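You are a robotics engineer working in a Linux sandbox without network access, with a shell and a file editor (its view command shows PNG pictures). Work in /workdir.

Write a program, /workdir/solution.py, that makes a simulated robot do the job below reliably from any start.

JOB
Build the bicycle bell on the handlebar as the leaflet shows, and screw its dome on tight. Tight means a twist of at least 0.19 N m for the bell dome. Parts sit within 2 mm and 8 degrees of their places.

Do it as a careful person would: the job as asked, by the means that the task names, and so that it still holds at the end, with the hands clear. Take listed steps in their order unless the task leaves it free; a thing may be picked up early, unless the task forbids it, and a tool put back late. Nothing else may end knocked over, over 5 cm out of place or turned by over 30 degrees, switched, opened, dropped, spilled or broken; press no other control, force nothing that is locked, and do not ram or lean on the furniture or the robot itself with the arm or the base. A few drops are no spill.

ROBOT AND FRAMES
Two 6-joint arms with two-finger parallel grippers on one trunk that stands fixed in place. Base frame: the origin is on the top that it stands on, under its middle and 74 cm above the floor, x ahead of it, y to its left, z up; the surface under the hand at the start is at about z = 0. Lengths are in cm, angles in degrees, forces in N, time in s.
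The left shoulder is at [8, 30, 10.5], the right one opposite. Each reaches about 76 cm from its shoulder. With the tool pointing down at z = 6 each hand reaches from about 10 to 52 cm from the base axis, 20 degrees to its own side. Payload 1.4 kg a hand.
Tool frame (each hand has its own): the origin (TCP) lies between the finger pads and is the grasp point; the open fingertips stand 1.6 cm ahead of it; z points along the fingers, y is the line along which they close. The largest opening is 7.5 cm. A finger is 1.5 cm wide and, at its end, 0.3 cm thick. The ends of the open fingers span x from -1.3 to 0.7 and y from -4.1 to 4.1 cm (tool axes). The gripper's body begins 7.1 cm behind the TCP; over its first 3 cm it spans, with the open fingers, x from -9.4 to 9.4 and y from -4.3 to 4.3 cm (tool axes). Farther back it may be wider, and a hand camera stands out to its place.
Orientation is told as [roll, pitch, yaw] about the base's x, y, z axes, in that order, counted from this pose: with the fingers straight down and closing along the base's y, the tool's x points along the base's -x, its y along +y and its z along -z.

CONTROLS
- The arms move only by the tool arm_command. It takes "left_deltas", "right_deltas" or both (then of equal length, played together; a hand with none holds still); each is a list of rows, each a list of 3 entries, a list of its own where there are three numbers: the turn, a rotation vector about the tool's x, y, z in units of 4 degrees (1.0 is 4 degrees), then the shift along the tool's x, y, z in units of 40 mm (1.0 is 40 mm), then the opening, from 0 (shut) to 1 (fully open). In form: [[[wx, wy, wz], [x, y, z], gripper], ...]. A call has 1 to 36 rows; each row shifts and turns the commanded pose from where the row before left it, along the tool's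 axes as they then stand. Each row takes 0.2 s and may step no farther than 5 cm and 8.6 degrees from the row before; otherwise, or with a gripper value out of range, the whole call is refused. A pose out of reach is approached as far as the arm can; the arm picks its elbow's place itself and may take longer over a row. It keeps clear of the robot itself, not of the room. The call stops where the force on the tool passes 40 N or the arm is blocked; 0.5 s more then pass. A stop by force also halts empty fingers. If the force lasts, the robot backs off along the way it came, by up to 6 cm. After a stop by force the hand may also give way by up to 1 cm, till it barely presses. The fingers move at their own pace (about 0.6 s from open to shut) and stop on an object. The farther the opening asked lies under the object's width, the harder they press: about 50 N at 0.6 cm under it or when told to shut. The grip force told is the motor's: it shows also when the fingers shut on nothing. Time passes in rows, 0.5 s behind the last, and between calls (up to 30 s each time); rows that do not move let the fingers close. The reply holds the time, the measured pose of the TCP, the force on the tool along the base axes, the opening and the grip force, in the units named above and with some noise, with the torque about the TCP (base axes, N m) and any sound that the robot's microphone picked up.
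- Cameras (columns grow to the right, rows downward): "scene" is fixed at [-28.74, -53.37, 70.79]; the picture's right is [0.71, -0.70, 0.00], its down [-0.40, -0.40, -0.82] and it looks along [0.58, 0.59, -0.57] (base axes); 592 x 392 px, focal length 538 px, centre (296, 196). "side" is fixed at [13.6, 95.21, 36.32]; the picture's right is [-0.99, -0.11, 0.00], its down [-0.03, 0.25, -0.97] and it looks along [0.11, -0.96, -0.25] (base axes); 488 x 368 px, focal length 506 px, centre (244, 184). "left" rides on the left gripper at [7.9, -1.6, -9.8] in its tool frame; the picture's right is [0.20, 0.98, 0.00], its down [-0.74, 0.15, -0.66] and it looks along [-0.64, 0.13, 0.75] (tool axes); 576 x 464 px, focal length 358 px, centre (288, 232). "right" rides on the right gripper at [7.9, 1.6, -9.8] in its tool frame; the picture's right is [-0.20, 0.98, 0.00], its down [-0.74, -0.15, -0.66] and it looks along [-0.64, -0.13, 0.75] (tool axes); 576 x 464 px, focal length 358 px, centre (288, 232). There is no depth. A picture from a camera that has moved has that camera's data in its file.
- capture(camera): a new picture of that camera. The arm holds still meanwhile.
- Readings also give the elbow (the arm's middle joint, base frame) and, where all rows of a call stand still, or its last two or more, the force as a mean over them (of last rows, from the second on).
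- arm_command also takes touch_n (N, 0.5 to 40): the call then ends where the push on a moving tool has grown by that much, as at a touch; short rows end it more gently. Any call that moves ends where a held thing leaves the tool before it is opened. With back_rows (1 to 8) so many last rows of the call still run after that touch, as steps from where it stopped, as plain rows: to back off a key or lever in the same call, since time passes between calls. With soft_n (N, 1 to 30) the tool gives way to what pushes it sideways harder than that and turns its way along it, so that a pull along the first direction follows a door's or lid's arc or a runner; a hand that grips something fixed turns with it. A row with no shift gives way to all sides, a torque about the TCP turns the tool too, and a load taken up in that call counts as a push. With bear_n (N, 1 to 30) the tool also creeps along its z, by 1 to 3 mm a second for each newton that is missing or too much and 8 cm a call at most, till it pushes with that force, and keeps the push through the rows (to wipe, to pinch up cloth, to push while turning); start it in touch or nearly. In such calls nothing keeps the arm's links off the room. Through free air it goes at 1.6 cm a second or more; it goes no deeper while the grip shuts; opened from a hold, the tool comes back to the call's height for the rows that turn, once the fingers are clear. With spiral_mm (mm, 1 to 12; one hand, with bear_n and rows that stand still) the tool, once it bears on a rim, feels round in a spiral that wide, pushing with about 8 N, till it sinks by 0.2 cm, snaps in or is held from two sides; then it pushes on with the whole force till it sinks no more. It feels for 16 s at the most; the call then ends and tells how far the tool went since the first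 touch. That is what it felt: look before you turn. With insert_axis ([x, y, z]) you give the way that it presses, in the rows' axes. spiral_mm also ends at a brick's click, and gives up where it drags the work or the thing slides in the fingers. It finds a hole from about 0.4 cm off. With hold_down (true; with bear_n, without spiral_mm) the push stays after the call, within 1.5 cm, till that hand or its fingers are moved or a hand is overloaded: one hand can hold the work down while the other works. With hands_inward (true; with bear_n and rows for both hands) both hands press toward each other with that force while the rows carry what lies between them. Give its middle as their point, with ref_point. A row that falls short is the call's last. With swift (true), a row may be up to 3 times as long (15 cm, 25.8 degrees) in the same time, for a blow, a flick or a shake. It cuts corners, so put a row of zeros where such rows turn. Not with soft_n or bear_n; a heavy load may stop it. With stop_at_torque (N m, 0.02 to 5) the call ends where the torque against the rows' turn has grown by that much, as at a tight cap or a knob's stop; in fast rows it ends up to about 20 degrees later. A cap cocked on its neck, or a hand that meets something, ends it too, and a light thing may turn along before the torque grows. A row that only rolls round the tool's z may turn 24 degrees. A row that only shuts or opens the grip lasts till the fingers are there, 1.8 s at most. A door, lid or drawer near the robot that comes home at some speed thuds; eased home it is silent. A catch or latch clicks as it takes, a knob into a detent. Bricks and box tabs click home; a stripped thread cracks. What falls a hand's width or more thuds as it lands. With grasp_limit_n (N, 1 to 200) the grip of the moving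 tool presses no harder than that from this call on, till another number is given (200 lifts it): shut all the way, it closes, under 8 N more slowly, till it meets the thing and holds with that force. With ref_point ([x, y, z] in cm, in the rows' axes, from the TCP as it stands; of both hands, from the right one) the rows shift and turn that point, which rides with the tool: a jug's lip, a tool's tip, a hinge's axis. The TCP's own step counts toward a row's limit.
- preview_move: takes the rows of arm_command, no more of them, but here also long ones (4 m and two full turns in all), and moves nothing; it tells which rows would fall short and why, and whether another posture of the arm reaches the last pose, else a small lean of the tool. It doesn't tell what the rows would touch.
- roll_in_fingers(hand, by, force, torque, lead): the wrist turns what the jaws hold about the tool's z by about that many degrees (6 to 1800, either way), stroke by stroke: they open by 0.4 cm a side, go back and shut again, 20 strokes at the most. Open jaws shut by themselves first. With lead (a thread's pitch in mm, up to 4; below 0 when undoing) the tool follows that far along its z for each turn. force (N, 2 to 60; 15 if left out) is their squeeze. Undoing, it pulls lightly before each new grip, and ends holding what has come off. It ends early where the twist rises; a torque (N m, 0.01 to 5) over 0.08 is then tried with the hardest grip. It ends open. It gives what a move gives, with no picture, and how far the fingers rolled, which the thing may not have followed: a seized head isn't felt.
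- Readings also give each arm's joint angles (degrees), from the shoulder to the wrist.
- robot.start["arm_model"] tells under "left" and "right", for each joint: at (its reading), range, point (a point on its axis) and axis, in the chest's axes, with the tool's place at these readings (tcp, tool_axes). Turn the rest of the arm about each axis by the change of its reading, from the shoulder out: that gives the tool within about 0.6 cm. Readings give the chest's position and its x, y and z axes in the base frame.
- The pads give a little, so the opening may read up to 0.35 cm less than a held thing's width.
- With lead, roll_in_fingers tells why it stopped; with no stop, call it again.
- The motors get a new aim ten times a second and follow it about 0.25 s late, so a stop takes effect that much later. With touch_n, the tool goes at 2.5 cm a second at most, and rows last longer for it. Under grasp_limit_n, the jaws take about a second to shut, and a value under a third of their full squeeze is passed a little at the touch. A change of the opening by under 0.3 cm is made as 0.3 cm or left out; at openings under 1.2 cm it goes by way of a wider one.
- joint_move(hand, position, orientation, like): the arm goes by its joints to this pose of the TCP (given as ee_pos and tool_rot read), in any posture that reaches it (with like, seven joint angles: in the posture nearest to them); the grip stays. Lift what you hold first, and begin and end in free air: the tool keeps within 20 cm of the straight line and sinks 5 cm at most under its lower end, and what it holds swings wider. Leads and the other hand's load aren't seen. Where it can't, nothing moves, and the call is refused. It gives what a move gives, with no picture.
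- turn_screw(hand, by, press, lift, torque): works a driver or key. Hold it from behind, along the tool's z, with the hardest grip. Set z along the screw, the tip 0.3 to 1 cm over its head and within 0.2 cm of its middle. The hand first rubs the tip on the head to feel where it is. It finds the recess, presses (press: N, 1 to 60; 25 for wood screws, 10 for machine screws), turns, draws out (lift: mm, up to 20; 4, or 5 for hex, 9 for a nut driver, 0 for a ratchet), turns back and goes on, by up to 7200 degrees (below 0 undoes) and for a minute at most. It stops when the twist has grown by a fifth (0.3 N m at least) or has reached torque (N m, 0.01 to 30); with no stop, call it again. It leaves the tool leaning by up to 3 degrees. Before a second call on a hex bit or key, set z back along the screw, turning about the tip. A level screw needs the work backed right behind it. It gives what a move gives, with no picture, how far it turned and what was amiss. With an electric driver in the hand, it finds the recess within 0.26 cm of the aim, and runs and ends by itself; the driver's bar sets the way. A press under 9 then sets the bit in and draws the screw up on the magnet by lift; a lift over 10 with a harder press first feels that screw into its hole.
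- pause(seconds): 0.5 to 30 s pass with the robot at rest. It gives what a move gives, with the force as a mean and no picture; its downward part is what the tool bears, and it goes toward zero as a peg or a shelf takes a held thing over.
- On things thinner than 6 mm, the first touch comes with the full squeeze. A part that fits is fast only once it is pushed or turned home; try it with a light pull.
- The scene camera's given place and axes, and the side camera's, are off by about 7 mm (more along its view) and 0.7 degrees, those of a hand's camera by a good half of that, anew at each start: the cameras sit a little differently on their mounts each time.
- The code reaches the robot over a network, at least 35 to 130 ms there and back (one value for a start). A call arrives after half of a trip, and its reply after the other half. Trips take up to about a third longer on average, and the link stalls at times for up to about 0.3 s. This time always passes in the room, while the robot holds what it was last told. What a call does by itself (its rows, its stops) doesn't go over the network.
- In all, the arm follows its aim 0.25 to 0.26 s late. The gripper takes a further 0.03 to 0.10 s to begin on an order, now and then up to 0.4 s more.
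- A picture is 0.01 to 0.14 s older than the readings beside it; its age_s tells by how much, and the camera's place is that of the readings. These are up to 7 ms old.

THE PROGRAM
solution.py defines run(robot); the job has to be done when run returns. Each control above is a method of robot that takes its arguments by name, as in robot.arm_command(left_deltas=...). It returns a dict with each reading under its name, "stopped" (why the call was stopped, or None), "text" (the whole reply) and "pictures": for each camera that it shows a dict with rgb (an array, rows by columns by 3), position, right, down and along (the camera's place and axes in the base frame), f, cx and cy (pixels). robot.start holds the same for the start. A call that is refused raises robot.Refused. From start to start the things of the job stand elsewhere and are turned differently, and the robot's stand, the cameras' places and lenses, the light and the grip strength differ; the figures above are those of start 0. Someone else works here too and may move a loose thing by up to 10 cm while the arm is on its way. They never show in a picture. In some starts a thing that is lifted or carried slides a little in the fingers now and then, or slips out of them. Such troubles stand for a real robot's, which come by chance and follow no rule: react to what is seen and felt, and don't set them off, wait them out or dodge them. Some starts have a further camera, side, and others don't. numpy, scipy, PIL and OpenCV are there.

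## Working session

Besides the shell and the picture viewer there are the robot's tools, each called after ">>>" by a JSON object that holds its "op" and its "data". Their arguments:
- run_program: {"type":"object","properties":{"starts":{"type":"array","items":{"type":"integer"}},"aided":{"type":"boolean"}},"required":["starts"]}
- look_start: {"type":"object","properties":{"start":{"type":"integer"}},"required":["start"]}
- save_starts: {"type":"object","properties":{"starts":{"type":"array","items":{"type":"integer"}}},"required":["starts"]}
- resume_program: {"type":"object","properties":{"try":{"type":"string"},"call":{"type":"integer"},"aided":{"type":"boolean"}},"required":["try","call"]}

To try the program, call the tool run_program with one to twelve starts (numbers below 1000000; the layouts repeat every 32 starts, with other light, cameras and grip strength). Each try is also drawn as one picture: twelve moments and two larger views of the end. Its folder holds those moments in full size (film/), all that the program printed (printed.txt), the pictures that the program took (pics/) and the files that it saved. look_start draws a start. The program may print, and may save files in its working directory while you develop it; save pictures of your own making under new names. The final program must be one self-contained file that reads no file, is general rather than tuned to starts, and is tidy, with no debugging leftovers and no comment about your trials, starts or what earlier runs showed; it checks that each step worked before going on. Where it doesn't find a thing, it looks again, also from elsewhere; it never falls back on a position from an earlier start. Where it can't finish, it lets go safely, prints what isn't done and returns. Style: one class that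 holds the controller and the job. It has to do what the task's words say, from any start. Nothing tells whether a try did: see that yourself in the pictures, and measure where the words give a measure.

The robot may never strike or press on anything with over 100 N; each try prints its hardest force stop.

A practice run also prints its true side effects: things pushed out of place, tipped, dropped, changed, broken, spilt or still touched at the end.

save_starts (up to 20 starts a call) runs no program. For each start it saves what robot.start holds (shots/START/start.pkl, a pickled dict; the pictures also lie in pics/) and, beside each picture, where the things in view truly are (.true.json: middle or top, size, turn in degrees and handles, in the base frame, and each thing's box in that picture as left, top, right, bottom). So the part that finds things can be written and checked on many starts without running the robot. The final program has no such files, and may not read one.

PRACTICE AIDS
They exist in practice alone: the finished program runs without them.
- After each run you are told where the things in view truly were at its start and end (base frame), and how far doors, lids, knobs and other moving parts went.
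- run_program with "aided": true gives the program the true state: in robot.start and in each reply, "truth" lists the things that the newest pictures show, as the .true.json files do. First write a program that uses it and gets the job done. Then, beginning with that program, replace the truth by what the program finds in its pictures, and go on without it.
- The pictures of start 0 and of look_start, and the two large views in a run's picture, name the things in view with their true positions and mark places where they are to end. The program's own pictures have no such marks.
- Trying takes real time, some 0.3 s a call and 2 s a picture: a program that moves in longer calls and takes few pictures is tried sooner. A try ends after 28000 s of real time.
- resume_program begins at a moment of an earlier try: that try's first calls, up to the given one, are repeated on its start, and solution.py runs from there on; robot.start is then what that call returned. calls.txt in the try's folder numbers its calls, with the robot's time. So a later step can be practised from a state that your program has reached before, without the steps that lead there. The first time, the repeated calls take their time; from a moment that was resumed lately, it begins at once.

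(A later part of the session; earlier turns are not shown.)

```bash
cd /workdir/dev; cat p3_vision.py
```

```text
# --------------------------------------------------------------------------------------------- vision

HORIZON_DIP = .1  # how far under the level a mirror shows the far edge of the table


def ramp(value, low, high):
    return np.clip((value - low) / (high - low), 0, 1)


def picture(shot, T=None):
    """A picture made ready for fitting: its tone, how much each pixel looks like each paint, and its camera."""
    rgb = shot['rgb'].astype(np.float32)
    r, g, b = np.moveaxis(cv2.GaussianBlur(rgb, (0, 0), .8), 2, 0)
    light = (r + g + b) / 3 + 10
    warm = ramp((r - b) / light, .14, .3)
    red = ramp((r - np.maximum(g, b)) / light, .4, .75)
    blue = ramp((b - np.maximum(r, g)) / light, .2, .42)
    bright = ramp(np.minimum(r, b), 70, 120)
    yellow = (np.minimum(r, g) - b) / light
    brass = ramp(cv2.morphologyEx(yellow.clip(np.median(yellow)), cv2.MORPH_TOPHAT, np.ones((27, 27))), .08, .24)
    tints = [0 * r, red, blue, brass, warm * (1 - red), (1 - warm) * (1 - blue) * bright, bright]
    if T is None:
        T = pose(shift=shot['position'])
        T[:3, :3] = Rotation.from_matrix(np.transpose([shot['right'], shot['down'], shot['along']])).as_matrix()
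    return NS(tone=cv2.GaussianBlur(np.sqrt(rgb + 4), (0, 0), .6), tints=np.array(tints), T=T, f=shot['f'],
              glare=ramp(light, 190, 230), centre=np.array([shot['cx'], shot['cy']]) - .5,
              size=np.array(rgb.shape[1::-1]), screens=[])


def project(pic, points):
    seen = carry(inv(pic.T), points)
    return seen[..., :2] / np.maximum(seen[..., 2:], 1e-3) * pic.f + pic.centre


def framed(pic, pixels, border=3):
    return ((pixels > border) & (pixels < pic.size - 1 - border)).all(-1)


def ray_through(pic, pixel):
    return unit(pic.T[:3, :3] @ np.r_[(pixel - pic.centre) / pic.f, 1])


def cast(pic, pixel, height):
    """Where the ray through a pixel comes down to this height."""
    ray = ray_through(pic, pixel)
    return pic.T[:3, 3] + ray * (height - pic.T[2, 3]) / min(ray[2], -1e-3)


def hidden(placed, eyes, points, slack):
    """Which points lie behind or inside the placed shapes, these grown by the slack; each may have its own eye."""
    out = np.zeros(len(points), bool)
    for body, T in placed:
        back = inv(T)
        ends = carry(back, eyes), carry(back, points)
        for solid in body.solids:
            a, b = np.broadcast_arrays(*(end @ solid.normals.T - solid.offsets - slack for end in ends))
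            near = ~((a > 0) & (b > 0)).any(1)
            a, b = a[near], b[near]
            cross = a / np.where(a == b, 1e-9, a - b)
            out[near] |= np.where(a > 0, cross, 0).max(1) < np.where(b > 0, cross, 1).min(1)
    return out


def uncovered(pic):
    """Which pixels show something else than the camera's own hand."""
    pixels = np.mgrid[2:pic.size[1]:4, 2:pic.size[0]:4][::-1]
    far = carry(pic.T, 20 * np.c_[(pixels.reshape(2, -1).T - pic.centre) / pic.f, np.ones(pixels[0].size)])
    free = ~hidden(pic.screens, pic.T[:3, 3], far, .15).reshape(pixels.shape[1:])
    return cv2.resize(free.astype(np.uint8), tuple(pic.size), interpolation=cv2.INTER_NEAREST)


def edges(body, T, pic, screens=(), stride=1):
    """The edge points of a shape that the picture should show, with their pixels and outward directions."""
    eye = carry(inv(T), pic.T[:3, 3])
    rays, faces = unit(eye - body.points), np.array([body.face_a, body.face_b])
    facing = (faces * rays).sum(2)
    front, skyward = facing > 0, 2 * facing * (faces @ T[2, :3]) > rays @ T[2, :3] - HORIZON_DIP
    outline = (front[0] != front[1]) & ~body.hole
    horizon = (skyward[0] != skyward[1]) & body.mirror & front.all(0)
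    k = np.flatnonzero((outline | horizon | body.crease & front.any(0)) & (body.trust > 0))[::stride]
    k = k[~hidden([(body, np.eye(4))], eye, body.points[k], -.012)]
    points = carry(T, body.points[k])
    pixels = project(pic, points)
    run = project(pic, carry(T, body.points[k] + body.runs[k])) - pixels
    normals = unit(run[:, ::-1] * [1, -1])
    outward = project(pic, carry(T, body.points[k] + .01 * (body.face_a[k] + body.face_b[k]))) - pixels
    normals *= np.where((normals * outward).sum(1, keepdims=True) < 0, -1, 1)
    weight = np.minimum(norm(run, axis=1), 6) * body.trust[k] * np.where(outline | horizon | body.hole, 1, .4)[k]
    paint = np.where(horizon, PAINTS.index('ivory'), body.paint * outline)[k]
    shown = framed(pic, pixels) & ~hidden([*pic.screens, *screens], pic.T[:3, 3], points, .06)
    return NS(points=points[shown], pixels=pixels[shown], normals=normals[shown], weight=weight[shown],
              paint=paint[shown], share=weight[shown].sum() / max(weight.sum(), 1e-9))


def tint_at(pic, paint, pixels, glare=0.):
    """How much these pixels look like a paint; glare, which may hide any paint, counts for this much."""
    column, row = np.moveaxis(np.clip(np.rint(pixels).astype(int), 0, pic.size - 1), -1, 0)
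    return np.maximum(pic.tints[paint, row, column], glare * pic.glare[row, column])


def tone_at(pic, pixels):
    return cv2.remap(pic.tone, pixels.astype(np.float32), None, cv2.INTER_LINEAR, borderMode=cv2.BORDER_REPLICATE)


def probe(pic, edge, reach):
    """How far outward of each edge point the likeliest edge of the picture lies, and how clear it is."""
    steps = np.arange(-reach - .5, reach + .51, .25)
    line = edge.pixels[:, None] + steps[:, None] * edge.normals[:, None]
    aside = edge.normals[:, None, ::-1] * [.7, -.7]
    profile = (tone_at(pic, line - aside) + tone_at(pic, line) + tone_at(pic, line + aside)) / 3
    slope, steps, line = norm(profile[:, 4:] - profile[:, :-4], axis=2), steps[2:-2], line[:, 2:-2]
    peak = np.pad((slope[:, 1:-1] >= slope[:, 2:]) & (slope[:, 1:-1] > slope[:, :-2]), ((0, 0), (1, 1)))
    across, paint = 2 * edge.normals[:, None], edge.paint[:, None]
    parting = tint_at(pic, paint, line - across, .4) - tint_at(pic, paint, line + across)
    fitting = np.where(paint > 0, .25 + ramp(parting, 0, .5), 1)
    merit = peak * np.minimum(slope, 2) * fitting * np.exp(-.5 * (steps / (.7 * reach)) ** 2)
    i, j = np.arange(len(merit)), merit.argmax(1).clip(2, len(steps) - 3)
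    before, top, after = slope[i, j - 2], slope[i, j], slope[i, j + 2]
    between = np.clip(.25 * (before - after) / np.minimum(before - 2 * top + after, -1e-6), -.25, .25)
    return steps[j] + between, np.minimum(top, 1) ** 2 * np.minimum(fitting[i, j], 1) * (merit.max(1) > .05)


def fit(body, T, pic, spread, reaches=(4, 3, 2, 1.5), screens=(), expected=None, axes=np.eye(3)):
    """The pose near T whose edges lie on the picture's.

    spread tells how far it may be turned and shifted from the expected pose, along the given axes.
    """
    expected, axes = T if expected is None else expected, np.kron(np.eye(2), axes)
    stiffness = axes / np.square(spread) @ axes.T
    for reach in reaches:
        edge = edges(body, T, pic, screens)
        if len(edge.points) < 12:
            return NS(T=T, match=0., share=0., sureness=0 * stiffness)
        miss, clear = probe(pic, edge, reach)
        weight = edge.weight * clear / (1 + (miss / (.1 * reach ** 2 + .3)) ** 2) / max(reach, 2)
        seen = carry(inv(pic.T), edge.points)
        by_shift = (np.c_[edge.normals, -(edge.normals * seen[:, :2]).sum(1) / seen[:, 2]]
                    * pic.f / seen[:, 2:]) @ pic.T[:3, :3].T
        J = np.c_[np.radians(np.cross(edge.points - T[:3, 3], by_shift)), by_shift]
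        sureness = J.T @ (J * weight[:, None])
        step = np.linalg.solve(sureness + stiffness, J.T @ (weight * miss) + stiffness @ gap(expected, T))
        T = nudged(T, step)
    found = np.average(clear * np.exp(-(miss - J @ step) ** 2), weights=edge.weight)
    painted = (edge.paint > 0) * edge.weight
    inside = (tint_at(pic, edge.paint, edge.pixels - 2 * edge.normals, .7) @ painted + 1) / (painted.sum() + 1)
    return NS(T=T, match=found * np.sqrt(inside), share=edge.share, sureness=sureness)


def merit(found):
    return found.match * np.sqrt(found.share)


def slide(body, T, pic, span, screens=(), width=2.5):
    """Slides a shape across the picture, up to span pixels, to where its edges fall best; level, if seen from above."""
    edge = edges(body, T, pic, screens, stride=2 + len(body.points) // 1500)
    if len(edge.points) < 8:
        return 0., T
    count = int(np.ceil(span / width))
    shifts = np.mgrid[-count:count + 1, -count:count + 1].reshape(2, -1).T * width
    inner, outer = (edge.pixels + shifts[:, None] + side * width * edge.normals for side in (-1, 1))
    contrast = np.minimum(norm(tone_at(pic, inner) - tone_at(pic, outer), axis=2) / 3, 1)
    parting = tint_at(pic, edge.paint, inner) - tint_at(pic, edge.paint, outer)
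    scores = np.average(contrast + parting, axis=1, weights=edge.weight) * np.sqrt(edge.share)
    middle = edge.points.mean(0)
    sight, ray = middle - pic.T[:3, 3], ray_through(pic, project(pic, middle) + shifts[scores.argmax()])
    normal = Z if ray[2] < -.35 else sight
    return scores.max(), shifted(T, ray * (sight @ normal) / (ray @ normal) - sight)


WIDE, NARROW = (9, 7, 6, 5, 4, 3, 2, 1.5), (4, 3, 2, 1.5, 1.5)


def blobs(pic, name):
    """The patches that may belong to a thing, largest first."""
    look = LOOKS[name]
    mask = (pic.tints[PAINTS.index(look.paint)] > .5) * uncovered(pic)
    _, _, stats, middles = cv2.connectedComponentsWithStats(mask)
    found = []
    for count, pixel in zip(stats[1:, 4], middles[1:]):
        spot = cast(pic, pixel, 1.2)
        scale = pic.f / norm(spot - pic.T[:3, 3])
        if look.area[0] < count / scale ** 2 < look.area[1] and scale > 7 and norm(spot) < 70:
            found.append(NS(pixel=pixel, spot=spot, scale=scale, area=count / scale ** 2))
    return sorted(found, key=lambda blob: -blob.area)


def search(name, pic, blob, rest, floor, spread, screens=()):
    """Tries a thing at a patch in every yaw, lying in this way on a floor of this height."""
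    body, look = SHAPES[name], LOOKS[name]
    poses = pose(np.outer(range(0, 360 if rest[0] % 180 else look.yaws, 12), Z)) @ lying(name, rest, floor)
    spot, large = cast(pic, blob.pixel, carry(poses[0], look.anchor)[2]), look.span > 2
    tries = sorted((slide(body, shifted(T, spot - carry(T, look.anchor)), pic, look.span * blob.scale, screens,
                          6 if large else 2) for T in poses), key=lambda tried: -tried[0])
    reaches = (18, 13) + WIDE if large else WIDE[3:]
    return max((fit(body, T, pic, spread, reaches, screens) for _, T in tries[:3]), key=lambda found: found.match)


def measure(body, pic, expected, tight, loose, screens=(), axes=np.eye(3)):
    """The pose of a thing near the expected one: within the tight spread, unless the loose one fits clearly better."""
    starts = [(expected, NARROW), (expected, WIDE), (slide(body, expected, pic, 15, screens)[1], WIDE[2:])]
    near, free = (max((fit(body, T, pic, spread, reaches, screens, expected, axes) for T, reaches in starts),
                      key=lambda found: found.match) for spread in (tight, loose))
    near.note = free.note = np.r_[near.match, free.match, gap(free.T, near.T)]  # dbg
    return free if free.match > 1.05 * near.match + .05 else near


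def camera_on_tool(pic):
    """Corrects the told place of a hand's camera by where its own fingers show in a picture."""
    view = NS(**vars(pic))
    view.T, view.screens = DOWN @ inv(pic.tool) @ pic.T, []
    starts = [slide(pic.fingers, shifted(DOWN, Z * depth), view, 24)[1] for depth in (-.4, 0, .4)]
    best = max((fit(pic.fingers, T, view, [.3, .3, .3, .5, .5, .5], WIDE) for T in starts), key=lambda f: f.match)
    return inv(best.T) @ view.T, best.match


def find_leaflet(pics, bell):
    """The leaflet's pose behind the handlebar, from where its printed face and its bright foot stand out."""
    lean = np.array([np.sin(np.radians(LEAFLET_LEAN)), 0, np.cos(np.radians(LEAFLET_LEAN))])
    foot, rises = np.outer(np.linspace(-19, 19, 8), Y), np.outer(np.linspace(3, 27, 5), lean)
    face = np.r_[rises - 18 * Y, rises - 6 * Y, rises + 6 * Y, rises + 18 * Y]
    beside = np.r_[rises - 24 * Y, rises + 24 * Y]
    grid = np.mgrid[-30:31:2, 5:36, -20:51:2].reshape(3, -1).T
    poses = bell @ pose(np.outer(grid[:, 0], Z), np.c_[grid[:, 1:], np.full(len(grid), -TABLE_TO_FLOOR)])
    scores = np.zeros(len(poses))
    for pic in pics:
        bright, brush = pic.tints[PAINTS.index('bright')], np.ones((5, 5))
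        lines = cv2.morphologyEx(pic.tone.mean(2), cv2.MORPH_BLACKHAT, brush) * cv2.dilate(bright, brush)
        printed, free = ramp(cv2.blur(lines, (31, 31)), .03, .12), uncovered(pic)
        for image, points, weight in ((bright, foot + 1.3 * lean, 2), (bright, foot - 1.5 * X, -2),
                                      (printed, face, 1), (printed, beside, -1)):
            pixels = project(pic, carry(poses, points))
            column, row = np.moveaxis(np.clip(pixels, 0, pic.size - 1).astype(int), -1, 0)
            votes = (image - .4 * (weight > 0)) * free
            scores += weight * (votes[row, column] * framed(pic, pixels)).sum(1)
    return poses[scores.argmax()]
```

```bash
cd /workdir/dev; cat p4_arm.py
```

```text
# ----------------------------------------------------------------------------------------------- arms

HANDS = ('left', 'right')
JOINTS = [0, 1, 3, 4, 5, 6]  # the readings list a third joint that this arm doesn't have
DOWN = pose([0, 180, 0])  # the tool pointing down, closing along y
TIP = 1.6  # from the TCP to the fingertips
WIDEST = 7.5
RISE = .8  # how far a hand goes straight up from a grasp before it draws back along its fingers


def read_tool(reading, hand):
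    turn = Rotation.from_euler('xyz', reading[hand + '_tool_rot'], degrees=True).as_rotvec(degrees=True)
    return pose(turn, reading[hand + '_ee_pos']) @ DOWN


def partner(hand):
    return HANDS[hand == 'left']


def arm_model(start, hand):
    told = start['arm_model'][hand]
    chest = pose(shift=start['chest position'])
    chest[:3, :3] = np.transpose(start['chest axes'])
    home = pose(Rotation.from_matrix(np.transpose(told['tool_axes'])).as_rotvec(degrees=True), told['tcp'])
    points, lens = carry(chest, np.array(told['point'])[JOINTS]), picture(start['pictures'][hand])
    return NS(at=np.array(told['at'])[JOINTS], limits=np.array(told['range'])[JOINTS], home=chest @ home,
              points=points, axes=unit(np.array(told['axis'])[JOINTS] @ chest[:3, :3].T), foot=points[0] * [1, 1, 0],
              offsets=np.zeros(6), drift=np.eye(4), lens=lens,
              mount=inv(read_tool(start, hand)) @ lens.T, opening=WIDEST, held=None, parked=False)


def forward(arm, q):
    """The tool's pose at these joint angles, and how a degree of each joint nudges it."""
    T, axes, points = np.eye(4), [], []
    for i, (axis, point) in enumerate(zip(arm.axes, arm.points)):
        T = T @ pose(shift=point) @ pose(np.multiply.outer(q[..., i] - arm.at[i], axis)) @ pose(shift=-point)
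        axes.append(T[..., :3, :3] @ axis)
        points.append(carry(T, point))
    T, axes = T @ arm.home, np.stack(axes, -1)
    levers = T[..., :3, 3:] - np.stack(points, -1)
    return T, np.concatenate([axes, np.radians(np.cross(axes, levers, axis=-2))], -2)


def inverse(arm, T):
    """Joint angles for these tool poses, elbow up, and how many degrees the tightest joint has to spare."""
    q = np.tile(arm.at, T.shape[:-2] + (1,))
    bearing = heading(carry(T, [-4.4, 0, -12]) - arm.foot)
    q[..., 0] = bearing * arm.axes[0, 2]
    q[..., 5] = wrap(heading(T[..., :3, 1]) - 90 - bearing) * np.sign(arm.axes[5, 2])
    scale = np.array([.3, .3, .3, 1, 1, 1])
    for _ in range(12):
        reached, J = forward(arm, q)
        miss, J = gap(T, reached) * scale, J * scale[:, None]
        Jt = np.swapaxes(J, -1, -2)
        step = np.linalg.solve(Jt @ J + 1e-4 * np.eye(6), Jt @ miss[..., None])[..., 0]
        q = q + step / np.maximum(np.abs(step).max(-1, keepdims=True) / 30, 1)
    q[..., 5] = wrap(q[..., 5])
    spare = np.minimum(q - arm.limits[:, 0], arm.limits[:, 1] - q).min(-1)
    return q, np.where(norm(miss, axis=-1) < .02, spare, -90)


def between(a, b, step, turn=7.):
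    """Poses on the straight way from a to b, without a."""
    way = gap(b, a)
    count = int(np.ceil(max(norm(way[3:]) / step, norm(way[:3]) / turn, 1e-6)))
    return nudged(a, np.outer(np.arange(1, count + 1) / count, way))


def through(poses, step):
    """The same for a way through several poses."""
    return np.concatenate([between(a, b, step) for a, b in zip(poses, poses[1:])])


def backed(tool, distance):
    return tool @ pose(shift=-Z * distance)


def drawn(tool, distance):
    """The tool on its way back from a grasp."""
    return shifted(backed(tool, max(distance - RISE, 0)), Z * min(distance, RISE))


def hull_points(opening):
    """Points on the skin of the hand with its camera, in the tool frame."""
    fingers = []
    for z in np.r_[TIP:-2:-.3, -2:-7.2:-.85]:
        far, thick = (np.interp(z, FINGER[:, 0], column) for column in FINGER[:, 1:].T)
        pad = opening / 2 + .047 * (TIP - z)
        for share in np.linspace(0, 1, 3 + int(-far / .4) if z > -2 else 4):
            x, back = far + share * (.57 - far), pad + thick * share + min(thick, .45) * (1 - share)
            fingers += [(x, side * y, z) for side in (1, -1) for y in (pad, back)]
    body = [*product((-9.4, -6, -2.5, 1), (-4.6, 0, 4.6), (-7.1, -10)), *product((6.5, 9.4), (-3, 3), (-8.8, -12)),
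            *[(x, y, z) for z in (-14, -19, -24) for x, y in arc(5, count=8, at=(-4.4, 0))]]
    return np.array(fingers + body)


def clearance(points, placed, enough=3., margin=0.):
    """How far each stack of points keeps from the placed shapes, beyond its margins; more than enough isn't told."""
    least = np.full(points.shape[:-1], float(enough))
    for body, T in placed:
        local = carry(inv(T), points)
        for solid in body.solids:
            near = ((local > solid.corners.min(0) - enough) & (local < solid.corners.max(0) + enough)).all(-1)
            least[near] = np.minimum(least[near], (local[near] @ solid.normals.T - solid.offsets).max(-1))
    return (least - margin).min(-1)


def hand_room(tools, opening, placed, enough=3.):
    """How far a hand in these poses keeps from the placed shapes, beyond a margin that grows from the fingertips."""
    points = hull_points(opening)
    margins = np.interp(TIP - points[:, 2], (0, 1, 3, 8), (0, .2, .25, .7))
    return clearance(carry(tools, points), placed, enough, margins)


def whole_hand(tool, opening):
    """A hand with its wrist and camera, as placed shapes."""
    wrist = shape(prism(oblong(10.4, 5.6), -13, -6.5, 'plain', step=9), disc(6.5, -30, -13, 'plain', (-4.4, 0), step=9))
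    return [(finger_shape(opening), tool), (wrist, tool)]


# ---------------------------------------------------------------------------------------------- parts

def grasps(name, *kinds):
    """The ways to hold a part: the tool's poses in its frame, the widths, and whether it can be seated so.

    Each kind tells the width, the point that is pinched, how far the fingertips pass it, and the yaws and tilts.
    """
    found = []
    for kind, (width, point, depth, yaws, tilts) in enumerate(kinds):
        tools = np.array([pose(Z * yaw, point) @ pose(Y * tilt) @ DOWN @ pose(shift=[-.06, 0, depth - TIP])
                          for yaw, tilt in product(yaws, tilts)])
        free = clearance(carry(tools, hull_points(width + .3)), [(SHAPES[name], np.eye(4))]) > 0
        found += [(T, width, kind) for T in tools[free]]
    tools, widths, kind = map(np.array, zip(*found))
    return NS(tools=tools, widths=widths, seats=kind == 0)


def takeovers(name, giving, width):
    """The grasps by which a second hand can take a part that is held so, their widths, and how awkward they are."""
    part = PARTS[name]
    steep = angle(part.grasps.tools[:, :3, 2], -Z) < 17
    tools = pose(np.outer(part.alike, Z))[:, None] @ backed(part.grasps.tools[steep], -.15)
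    tools, widths = tools.reshape(-1, 4, 4), np.tile(part.grasps.widths[steep], len(part.alike))
    giver, room = whole_hand(giving, width + RELEASE), np.zeros(len(tools))
    for taken in set(widths):
        room[widths == taken] = np.min([hand_room(backed(tools[widths == taken], back), taken + SLACK, giver, 1.2)
                                        for back in (-.3, 2)], 0)
    return tools, widths, np.exp(np.minimum((.15 - room) / .25, 20))


SLACK, NEAR, RELEASE = 1., .75, .45  # how much wider than a part the fingers open: to take it, on the bell, to leave it
STEEP, ROUND = range(-16, 17, 4), range(-180, 180, 10)
ANY_YAW, BOTH_WAYS = range(0, 360, 15), (0, 180)
TURNING = ('lever', 'striker')  # these spin on their pins, and have to point a certain way

# The parts in the leaflet's order: the seat on the bell, the height at which the part meets its pin,
# how well its edges have to match there, the yaws that make no difference, and the grasps.
PARTS = {
    'lever': NS(
        seat=pose(Z * (PIN_LINE + 180), [*LEVER_PIN, 0]), entry=PIN_TOP, match=.3, alike=(0,), grasps=grasps(
            'lever', (.89, (0, 0, .62), .24, ANY_YAW, STEEP[::2]), (1.68, (2.57, -.18, .7), .3, (-4, 176), ROUND),
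            *[(.59, (2.57, y - .18, .85), .15, (86, 266), ROUND) for y in (-.5, .5)])),
    'gear': NS(
        seat=pose(shift=[*GEAR_PIN, 0]), entry=PIN_TOP, match=.45, alike=ANY_YAW, grasps=grasps(
            'gear', (1.86, (0, 0, .65), .35, (0,), STEEP), (1.86, (0, 0, .62), .2, (0,), ROUND),
            (.78, (0, 0, .2), .15, (0,), ROUND))),
    'bridge': NS(
        seat=pose(Z * PIN_LINE, [*(LEVER_PIN + GEAR_PIN) / 2, .8]), entry=PIN_TOP, match=.42, alike=BOTH_WAYS,
        grasps=grasps('bridge', (3.52, (0, 0, .3), .2, (90,), STEEP), (3.52, (0, 0, .21), .15, (90,), ROUND),
                      (.92, (0, 0, .3), .2, (0,), STEEP), (.92, (1.1, 0, .21), .15, BOTH_WAYS, ROUND))),
    'striker': NS(
        seat=pose(Z * 90, [0, 0, .4]), entry=POST_TOP, match=.42, alike=BOTH_WAYS, grasps=grasps(
            'striker', (4.29, (0, 0, 1.29), .55, (90,), STEEP), (4.29, (0, 0, 1.25), .25, (90,), ROUND),
            (1.16, (0, 0, 1.06), .3, (0,), ROUND), (1.25, (1.52, 0, 1.2), .3, (-25, 0, 25, 155, 180, 205), ROUND),
            (.78, (0, 0, .15), .25, range(0, 180, 45), ROUND))),
    'dome': NS(
        seat=pose(shift=[0, 0, .8]), entry=1.25, match=.2, alike=ANY_YAW, grasps=grasps(
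            'dome', (2 * DOME_RADIUS, (0, 0, .9), .5, (0,), (0,)), (2 * DOME_RADIUS, (0, 0, .5), .3, (0,), ROUND))),
}
```

```bash
cd /workdir/dev; sed -n 1,420p p5_job.py
```

```text
# ------------------------------------------------------------------------------------------------ job

import sys; sys.path.insert(0, '/workdir/dev'); np.set_printoptions(linewidth=200, suppress=True, precision=2)  # dbg
HOVER = 3.5  # how high over a grasp or a seat the hand stops to look
PARKING = (17, -15, 14)  # the stance of an idle hand
OPEN_HAND, IDLE_ARM = finger_shape(WIDEST), shape(disc(9, 0, 40, 'plain', step=9))
APART = 6  # how far from the meeting a hand begins and ends a hand-over
ADRIFT = [.5, .5, 1, .5, .5, .5]  # how far a calibrated hand may still be turned and shifted
STEP = .22  # the length of a step when feeling downward
PULL = np.array([1, 1, 1, .25, .25, 0])  # how far the command is led aside meanwhile, at the most
TIGHT = .19  # N m; the twist is read with the wrist's friction in it, so it is taken to twice that


class Trouble(Exception):
    """A step didn't come off, and may be tried again."""


class Failure(Exception):
    """The job can't be finished."""


class BellBuilder:
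    """Moves the two arms, keeps track of where things are, and builds the bell."""

    def __init__(self, robot):
        self.robot = robot
        self.reading = robot.start
        self.arms = {hand: arm_model(robot.start, hand) for hand in HANDS}
        self.active = HANDS[0]
        self.places = {}
        self.last_known = dict.fromkeys(PARTS, np.eye(4))
        self.checked = set()
        self.sightings = []
        self.tried = []
        self.glimpses = []
        self.fixtures = shape(
            prism(oblong(150, 150), -5, 0, 'plain', step=50), disc(6.5, 0, 12, 'plain'), disc(3.5, 12, 90, 'plain'),
            *[disc(4.3, 0, 35, 'plain', arm.foot[:2]) for arm in self.arms.values()])
        self.table = None

    def say(self, *a): getattr(self.robot, 'say', print)(f'{self.reading["time_s"]:6.1f} #{getattr(self.robot, "n", 0)}', *[np.round(x, 2) if isinstance(x, (float, np.floating, np.ndarray)) else x for x in a])  # dbg
    # -- moving

    def joints(self, hand):
        return np.array(self.reading[hand + '_joint angles'])[JOINTS]

    def width(self, hand):
        return self.reading[hand + '_gripper_width']

    def holds(self, hand):
        """Tells whether something keeps the fingers from closing as far as they are told."""
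        return self.width(hand) > self.arms[hand].opening + .2

    def correction(self, hand, q):
        """From where the tool is read to where it truly is, at these joint readings."""
        arm = self.arms[hand]
        return arm.drift @ forward(arm, q + arm.offsets)[0] @ inv(forward(arm, q)[0])

    def tool(self, hand):
        return self.correction(hand, self.joints(hand)) @ read_tool(self.reading, hand)

    def rows(self, hand, path):
        arm = self.arms[hand]
        aims = inv(self.correction(hand, inverse(arm, path)[0] - arm.offsets)) @ path
        steps = twist(inv(np.concatenate([[read_tool(self.reading, hand)], aims[:-1]])) @ aims) / 4
        return [[step[:3].tolist(), step[3:].tolist(), arm.opening / WIDEST] for step in steps]

    def command(self, hand, rows, **options):
        self.active = hand
        try:
            self.reading = self.robot.arm_command(**{hand + '_deltas': rows}, **options)
        except self.robot.Refused as refusal:
            raise Trouble(f'a move was refused: {refusal}')
        return self.reading['stopped']

    def stay(self, hand, count=1, **options):
        return self.command(hand, [[[0, 0, 0], [0, 0, 0], self.arms[hand].opening / WIDEST]] * count, **options)

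    def follow(self, hand, path, **options):
        """Moves through these poses. A stop is a trouble, unless an option asks for it: then True is returned."""
        self.arms[hand].parked = False
        while len(path):
            path = np.r_[between(self.tool(hand), path[0], 4.), path[1:]]
            stopped, path = self.command(hand, self.rows(hand, path[:36]), **options), path[36:]
            if self.arms[hand].held and not self.holds(hand):
                raise Trouble(f'the {self.arms[hand].held.name} has slipped out of the fingers')
            if stopped and options:
                return True
            if stopped or not options and norm(self.reading[hand + '_force']) > 15:
                raise Trouble(stopped or f'the {hand} hand has run into something')

    def move(self, hand, goal, step=1.):
        self.follow(hand, between(self.tool(hand), goal, step))

    def draw_back(self, hand):
        tool = self.tool(hand)
        self.follow(hand, through([tool, drawn(tool, RISE), drawn(tool, HOVER)], .8))

    def settle(self, hand, goal, within=.05, tries=4):
        """Moves to a pose in free air, and makes up for what the soft joints leave."""
        for _ in range(tries):
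            self.move(hand, goal, .6)
            miss = gap(goal, self.tool(hand))
            if norm(miss[3:5]) < within and abs(miss[5]) < 3 * within and norm(miss[:3]) < 1:
                break
            if norm(self.reading[hand + '_force']) > 6:
                raise Trouble(f'the {hand} hand is caught on something')

    def lower(self, hand, goal, past=0.):
        """Comes down onto a pose, or so far past it, in small steps; the joints stick if they have to reverse.

        Where the hand bears on something first, it eases off. Returns how high over the pose it got to.
        """
        pull, lag = np.zeros(6), 0
        while lag < 2:
            here = self.tool(hand)
            miss = gap(goal, here)
            if miss[5] > past - .05:
                self.say('lower free', miss)  # dbg
                return -miss[5]
            step = np.clip(pull + miss / 2, -PULL, PULL) - pull
            pull, step[5] = pull + step, max(.6 * (miss[5] - past) - .04, -STEP)
            self.move(hand, nudged(here, step))
            sunk = (here - self.tool(hand))[2, 3]
            lag -= step[5] + sunk
            if sunk < .06 and self.reading[hand + '_force'][2] > 3.5:
                break
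        here = self.tool(hand)
        self.say('lower bears', gap(goal, here), lag, self.reading[hand + '_force'][2])  # dbg
        self.move(hand, shifted(here, Z * np.clip(lag - .1, 0, .7)))
        return (here - goal)[2, 3]

    def grip(self, hand, opening, **options):
        self.arms[hand].opening = min(opening, WIDEST)
        self.stay(hand, **options)

    def placed(self, *but):
        return [(SHAPES[name], T) for name, T in self.places.items() if name not in but]

    def obstacles(self, hand, *but):
        """What a hand has to keep clear of; the other one will be parked, unless it holds a part."""
        other = partner(hand)
        beside = (whole_hand(self.tool(other), self.width(other)) if self.arms[other].held else
                  [(IDLE_ARM, pose(shift=carry(self.stance(other, *PARKING), Z * TIP)))])
        return [(self.fixtures, np.eye(4)), *beside, *self.placed(*but)]

    def room(self, hand, tools, opening, *but, enough=3.):
        return hand_room(tools, opening, self.obstacles(hand, *but), enough)

    def can_hold(self, hand, place):
        """Tells whether the hand can bring its part to this place, as it holds it now."""
        arm = self.arms[hand]
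        tool = place @ inv(arm.held.T)
        return inverse(arm, tool)[1] > 1 and self.room(hand, tool, arm.held.width + .15, enough=1) > -.25

    def raised(self, hand, T, height):
        """T lifted to this height, if lower, and leaning outward as far as the arm needs for that."""
        arm = self.arms[hand]
        outward = unit((T[:3, 3] - arm.foot) * [1, 1, 0])
        leans = np.outer(np.arange(0, 44, 4), np.cross(outward, Z))
        poses = nudged(T, np.c_[leans, np.tile(Z * max(height - T[2, 3], 0), (len(leans), 1))])
        q, spare = inverse(arm, poses)
        best = np.minimum(spare, 2).argmax()
        return (poses[best], q[best]) if spare[best] > -1 else (T, inverse(arm, T)[0])

    def route(self, hand, here, goal, back, height):
        """A way that keeps to this height, and leaves and nears low poses so far along the fingers."""
        start, end = (backed(T, back * (T[2, 3] < 9)) for T in (here, goal))
        (a, q_a), (b, q_b) = self.raised(hand, start, height), self.raised(hand, end, height)
        way = forward(self.arms[hand], np.linspace(q_a, q_b, 41))[0]
        size = np.abs(twist(inv(way[:-1]) @ way[1:]))
        count = int(40 * max(norm(size[:, :3], axis=1).max() / 7, norm(size[:, 3:], axis=1).max() / 3.5)) + 1
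        way = forward(self.arms[hand], np.linspace(q_a, q_b, count + 1)[1:])[0]
        return np.concatenate([through([here, start, a], 1.5), way, through([b, end, goal], 1.5)])

    def travel(self, hand, goal):
        """Goes to a pose in free air by the lowest way that keeps clear."""
        arm, routes = self.arms[hand], []
        arm.drift = np.eye(4)
        here = self.tool(hand)
        for back, height in product((0, 5), (0, 6, 9, 13, 16, 20)):
            path = self.route(hand, here, goal, back, height)
            probes = through([here, *path], 1.)
            room = self.room(hand, probes, max(arm.opening, self.width(hand)))
            if arm.held:
                load = carry(probes @ arm.held.T, SHAPES[arm.held.name].points[::15])
                room = np.minimum(room, clearance(load, self.obstacles(hand)))
            from_end = np.minimum(*(norm(probes[:, :3, 3] - T[:3, 3], axis=1) * .3 + end
                                    for T, end in ((here, room[0]), (goal, room[-1]))))
            routes.append((np.minimum(room - np.minimum(from_end - .2, 2), 0).min(), -len(routes), path))
            if routes[-1][0] == 0:
                break
        if max(r[0] for r in routes) < -.5: self.say('tight route', np.array([r[0] for r in routes]), room.min())  # dbg
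        self.follow(hand, max(routes)[2])

    def stance(self, hand, radius, bearing, height, lean=0, roll=0):
        """A tool pose told from the arm's foot; bearing and roll count toward the robot's middle."""
        foot = self.arms[hand].foot
        inward = -np.sign(foot[1])
        return (pose(Z * bearing * inward, foot) @ pose(-Y * lean, [radius, 0, height])
                @ pose(Z * roll * inward) @ DOWN)

    def park(self, hand):
        if not self.arms[hand].parked:
            self.travel(hand, self.stance(hand, *PARKING))
            self.arms[hand].parked = True

    def go(self, hand, goal):
        """Travels with one hand, the other being out of the way."""
        self.park(partner(hand))
        self.travel(hand, goal)

    # -- looking

    def look(self, hand):
        pic = picture(self.robot.capture(camera=hand)['pictures'][hand])
        pic.hand, pic.q, pic.read = hand, self.joints(hand), read_tool(self.reading, hand)
        pic.fingers = finger_shape(self.width(hand))
        return self.repose(pic)

    def repose(self, pic):
        """Brings the place of a picture's camera up to date with the calibration."""
        pic.tool = self.correction(pic.hand, pic.q) @ pic.read
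        pic.T, pic.screens = pic.tool @ self.arms[pic.hand].mount, [(pic.fingers, pic.tool)]
        return pic

    def sight(self, name, pic):
        """Looks for the bell or the board in a picture, and keeps what it shows for the calibration."""
        for blob in blobs(pic, name)[:1]:
            found = search(name, pic, blob, UPRIGHT, 0, [3, 3, 10, 3, 3, 2])
            if found.match > LOOKS[name].match and found.share > .3:
                doubt = 9 * inv(found.sureness + .01 * np.eye(6)) + np.diag(np.square([.3, .3, .3, .12, .12, .12]))
                self.sightings.append(NS(name=name, hand=pic.hand, q=pic.q, merit=found.match * found.share,
                                         T=inv(self.correction(pic.hand, pic.q)) @ found.T,
                                         weight=np.linalg.cholesky(inv(doubt)).T))

    def calibrate(self):
        """Finds the joints' zero errors under which the bell and the board show level, and the bell at one place."""
        def misses(unknown):
            self.arms['left'].offsets, self.arms['right'].offsets = unknown[:6], unknown[6:12]
            self.places['bell'] = pose(Z * unknown[12], [*unknown[13:], TABLE_TO_FLOOR])
            out = [unknown[:12]]
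            for seen in self.sightings:
                T = self.correction(seen.hand, seen.q) @ seen.T
                if seen.name == 'board':
                    self.places['board'] = pose(Z * heading(T[:3, 0]), T[:3, 3] * [1, 1, 0])
                miss = seen.weight @ gap(self.places[seen.name], T)
                out.append(miss / (1 + miss @ miss / 16) ** .4)
            return np.concatenate(out)

        self.sightings.sort(key=lambda seen: seen.merit)
        bell = [seen.T for seen in self.sightings if seen.name == 'bell'][-1]
        guess = np.r_[np.zeros(12), heading(bell[:3, 0]), bell[:2, 3]]
        misses(least_squares(misses, guess, xtol=1e-3, ftol=1e-3).x)

    def stand(self, name, spot):
        """The height of the part's stand on the board if it is at this spot, else 0."""
        if name not in STANDS or 'board' not in self.places:
            return 0
        return STANDS[name][2] * (norm(np.abs(carry(inv(self.places['board']), spot)[:2]) - STANDS[name][:2]) < 1.5)

    def floor(self, name, spot):
        """The height of what a part at this spot would lie on."""
        heights = np.arange(0, 2.2, .05)
        column = (spot * [1, 1, 0] + np.outer(heights, Z))[:, None]
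        return heights[clearance(column, self.placed('leaflet', *PARTS)) < .02].max(initial=self.stand(name, spot))

    def grounded(self, name, T, way=Z):
        """T set straight if it is near a way that the part may lie, and moved along this way till it rests."""
        for rest in LOOKS[name].rests:
            up = T[:3, :3] @ lying(name, rest)[2, :3]
            if angle(up, Z) < 5:
                T = nudged(T, np.r_[np.degrees(np.cross(up, Z)), 0, 0, 0])
        points, way, stand = carry(T, SHAPES[name].points[::3]), way / way[2], self.stand(name, T[:3, 3])
        if stand and T[2, 2] > .99:
            return shifted(T, way * (stand - points[:, 2].min()))
        rises, ground = np.arange(-1.2, 1, .02), [(self.fixtures, np.eye(4)), *self.placed(name, 'leaflet')]
        free = clearance(points + np.outer(rises, way)[:, None], ground, .1) > -.08
        return shifted(T, way * min(rises[1:][free[1:] & ~free[:-1]] + .07, key=abs, default=0))

    def spot(self, name, pic, rests=None, least=0.):
        """Looks for a loose part anywhere in a picture; returns its merit if that is over the least."""
        others, finds = self.placed(name, 'board'), []
        for blob in blobs(pic, name)[:6]:
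            if not hidden([(self.fixtures, np.eye(4)), *others], pic.T[:3, 3], blob.spot[None] + Z * .3, .25)[0]:
                finds += [search(name, pic, blob, rest, self.floor(name, blob.spot), [4, 4, 15, 2, 2, .4], others)
                          for rest in rests or LOOKS[name].rests]
                best = max(finds, key=merit)
                self.glimpses.append(best)
                self.say('   rests', name, np.array([merit(f) for f in finds]), least)  # dbg
                if merit(best) > max(LOOKS[name].match, least):
                    self.places[name] = self.grounded(name, best.T, best.T[:3, 3] - pic.T[:3, 3])
                    self.say('spotted', name, best.match, best.share, twist(best.T))  # dbg
                    return merit(best)

    def spot_astray(self, name, pic):
        """Looks for a part that lies anyhow on the bell's base."""
        middle, look = self.places['bell'][:3, 3] + Z * .7, LOOKS[name]
        patch = NS(pixel=project(pic, middle), scale=3 / look.span * pic.f / norm(middle - pic.T[:3, 3]))
        best = max((search(name, pic, patch, rest, TABLE_TO_FLOOR + rise, [15, 15, 15, 2, 2, .4], self.placed(name))
                    for rest in look.rests for rise in (0, .8)), key=merit)
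        self.say('astray', name, best.match, best.share, twist(inv(self.places['bell']) @ best.T))  # dbg
        self.robot.show(pic, [(name, best.T), ('bell', self.places['bell'])], 'astray')  # dbg
        if merit(best) > look.match:
            self.places[name] = self.grounded(name, best.T, best.T[:3, 3] - pic.T[:3, 3])
            return True

    def in_view(self, hand, tool):
        """How well the hand's camera would show each point of the table from this pose."""
        lens = self.arms[hand].lens
        lens.T = tool @ self.arms[hand].mount
        shown = framed(lens, project(lens, self.table), 30)
        shown[shown] = ~hidden([(OPEN_HAND, tool), *self.placed(*PARTS, 'board')], lens.T[:3, 3], self.table[shown], .8)
        return shown * np.minimum(26 / norm(self.table - lens.T[:3, 3], axis=1), 1) ** 3

    def near(self, place, distance):
        """How near each point of the table is to a place, from 1 down to 0."""
        return np.exp(-norm((self.table - place[:3, 3])[:, :2], axis=1) / distance)

    def repeats(self, tools):
        """How often a hand has been sent to each of these poses to look for a part or to take it."""
        misses = (np.abs(tools - T) for T in self.tried)
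        return sum((norm(miss[..., :3, 3], axis=-1) < 1) & (miss[..., :3, :3] < .3).all((-1, -2)) for miss in misses)

    def find(self, names, doubt):
        """Looks about until these parts are spotted, first where the doubt about the table is greatest."""
        views = []
        for hand in HANDS * any(name not in self.places for name in names):
            tools = np.array([self.stance(hand, radius, bearing, height, lean, roll)
                              for (radius, height, lean), bearing, roll in product(
                                  ((19, 13, 0), (27, 12, 0), (35, 10, 0), (43, 11, 20), (50, 12, 35)),
                                  range(-45, 91, 15), (-80, 0, 80))])
            tools = tools[(inverse(self.arms[hand], tools)[1] > 3) & (self.room(hand, tools, WIDEST) > 2)]
            views += [NS(hand=hand, tool=tool, shows=self.in_view(hand, tool) / (1 + self.repeats(tool)))
                      for tool in tools]
        for _ in range(30):
            if all(name in self.places for name in names):
                break
            views.sort(key=lambda view: view.shows @ doubt * (.6 if self.arms[view.hand].parked else 1))
            view = views.pop()
            self.tried.append(view.tool)
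            self.arms[view.hand].opening = WIDEST
            self.go(view.hand, view.tool)
            pic, doubt = self.look(view.hand), doubt * (1 - .85 * view.shows)
            for name in names:
                if name not in self.places:
                    self.spot(name, pic)

    def survey(self):
        """Measures the cameras' and the joints' errors, and finds what the same pictures show."""
        pics, outlooks = [], []
        for hand, arm in self.arms.items():
            self.go(hand, self.stance(hand, 25, 0, 24, 55))
            outlooks.append(self.look(hand))
            arm.mount, match = camera_on_tool(outlooks[-1])
            for radius, bearing, roll in ((24, 30, 0), (26, 60, 0), (30, 55, -70), (30, 35, 70), (28, 40, 110)):
                self.go(hand, self.stance(hand, radius, bearing, 15, 0, roll))
                pics.append(self.look(hand))
                for name in ('bell', 'board'):
                    self.sight(name, pics[-1])
        if not any(seen.name == 'bell' for seen in self.sightings):
            raise Trouble('the base of the bell is not to be seen')
        self.calibrate()
        bell, (across, along) = self.places['bell'], BENCH
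        self.places['leaflet'] = find_leaflet(
            [picture(self.robot.start['pictures']['scene']), *map(self.repose, outlooks + pics)], bell)
        walls = ((across + 50, -49), (across + 50, 49), (0, along + 55), (0, -along - 55))
        self.fixtures = shape(self.fixtures,
                              *[prism(oblong(50, 50, at=at), -10, 90, 'plain', T=bell, step=50) for at in walls])
        self.table = carry(bell, np.mgrid[-across:across:3, -along:along:3, -6:-5].reshape(3, -1).T)
        unseen = np.prod([1 - .85 * self.in_view(pic.hand, pic.tool) for pic in pics], 0) * self.near(bell, 25)
        self.find(['board'], unseen * self.near(bell @ pose(shift=Y * 25), 10))
        for name in PARTS:
            best = 0
            for pic in pics:
                if best < 1.25 * LOOKS[name].match:
                    best = self.spot(name, pic, least=best) or best
        self.find(PARTS, unseen)
        return True

    # -- planning

    def efforts(self, hand, name, poses, slacks):
        """How awkward each grasp is on a part in each of these poses and like yaws; the more so if it was tried.

        The joints' limits, the tilt, the room beside the fingers, and the camera's sight and room count.
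        """
        part, arm = PARTS[name], self.arms[hand]
        tools = (poses[:, None] @ pose(np.outer(part.alike, Z)))[:, :, None] @ part.grasps.tools
        tilt, effort = angle(tools[..., :3, 2], -Z), np.full(tools.shape[:3], np.inf)
        for width in set(part.grasps.widths):
            k = (tilt < 45) & (part.grasps.widths == width) & (norm(tools[..., :3, 3] - arm.foot, axis=-1) < 60)
            if k.any():
                hovers = shifted(tools[k], Z * HOVER), drawn(tools[k], HOVER)
                spare = inverse(arm, np.array([tools[k], *hovers]))[1].min(0)
                k[k], spare = spare > 2, spare[spare > 2]
                places, way = poses[np.nonzero(k)[0]], np.array([tools[k], drawn(tools[k], RISE)])
                room = np.min([hand_room(inv(places) @ way, width + SLACK, [(SHAPES[name], np.eye(4))], 1.2),
                               *[self.room(hand, way, width + slack, name, enough=1.2) for slack in slacks]], (0, 1))
                eyes = [carry(drawn(tools[k], back), arm.mount[:3, 3]) for back in (1, HOVER)]
                blind = sum(hidden(self.placed(name), eye, places[:, :3, 3] + Z * .6, .3) for eye in eyes)
                effort[k] = (2 / spare + (tilt[k] / 35) ** 2 + np.exp(np.minimum(-room / .1, 20))
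                             + 4 * blind * (places[:, 2, 3] < 4) + ramp(norm((eyes[0] - arm.foot)[:, :2], axis=1), 9, 7))
        repeats = self.repeats(tools)
        return effort * (1 + repeats) + repeats ** 2 / 2

    def rate(self, name, poses, *slacks):
        """The same for both hands and the best of the like yaws, and the part's poses in that yaw."""
        poses = np.array(poses)
        effort = np.array([self.efforts(hand, name, poses, slacks) for hand in HANDS])
        return effort.min(2), poses[:, None] @ pose(np.multiply.outer(np.take(PARTS[name].alike, effort.argmin(2)), Z))

    def free_spots(self, name):
        """Free spots on the table: two that both hands reach, and one for each."""
        spots = np.mgrid[10:44:1.5, -40:40:1.5, 0:1].reshape(3, -1).T
        columns = spots[:, None] + np.outer((.5, 2, 5), Z)
        free = np.minimum(clearance(columns, self.placed(name), 12), norm(spots, axis=1) - 8)
        strain = [np.maximum(np.abs(norm(spots - arm.foot, axis=1) - 32) - 7, 0) for arm in self.arms.values()]
```

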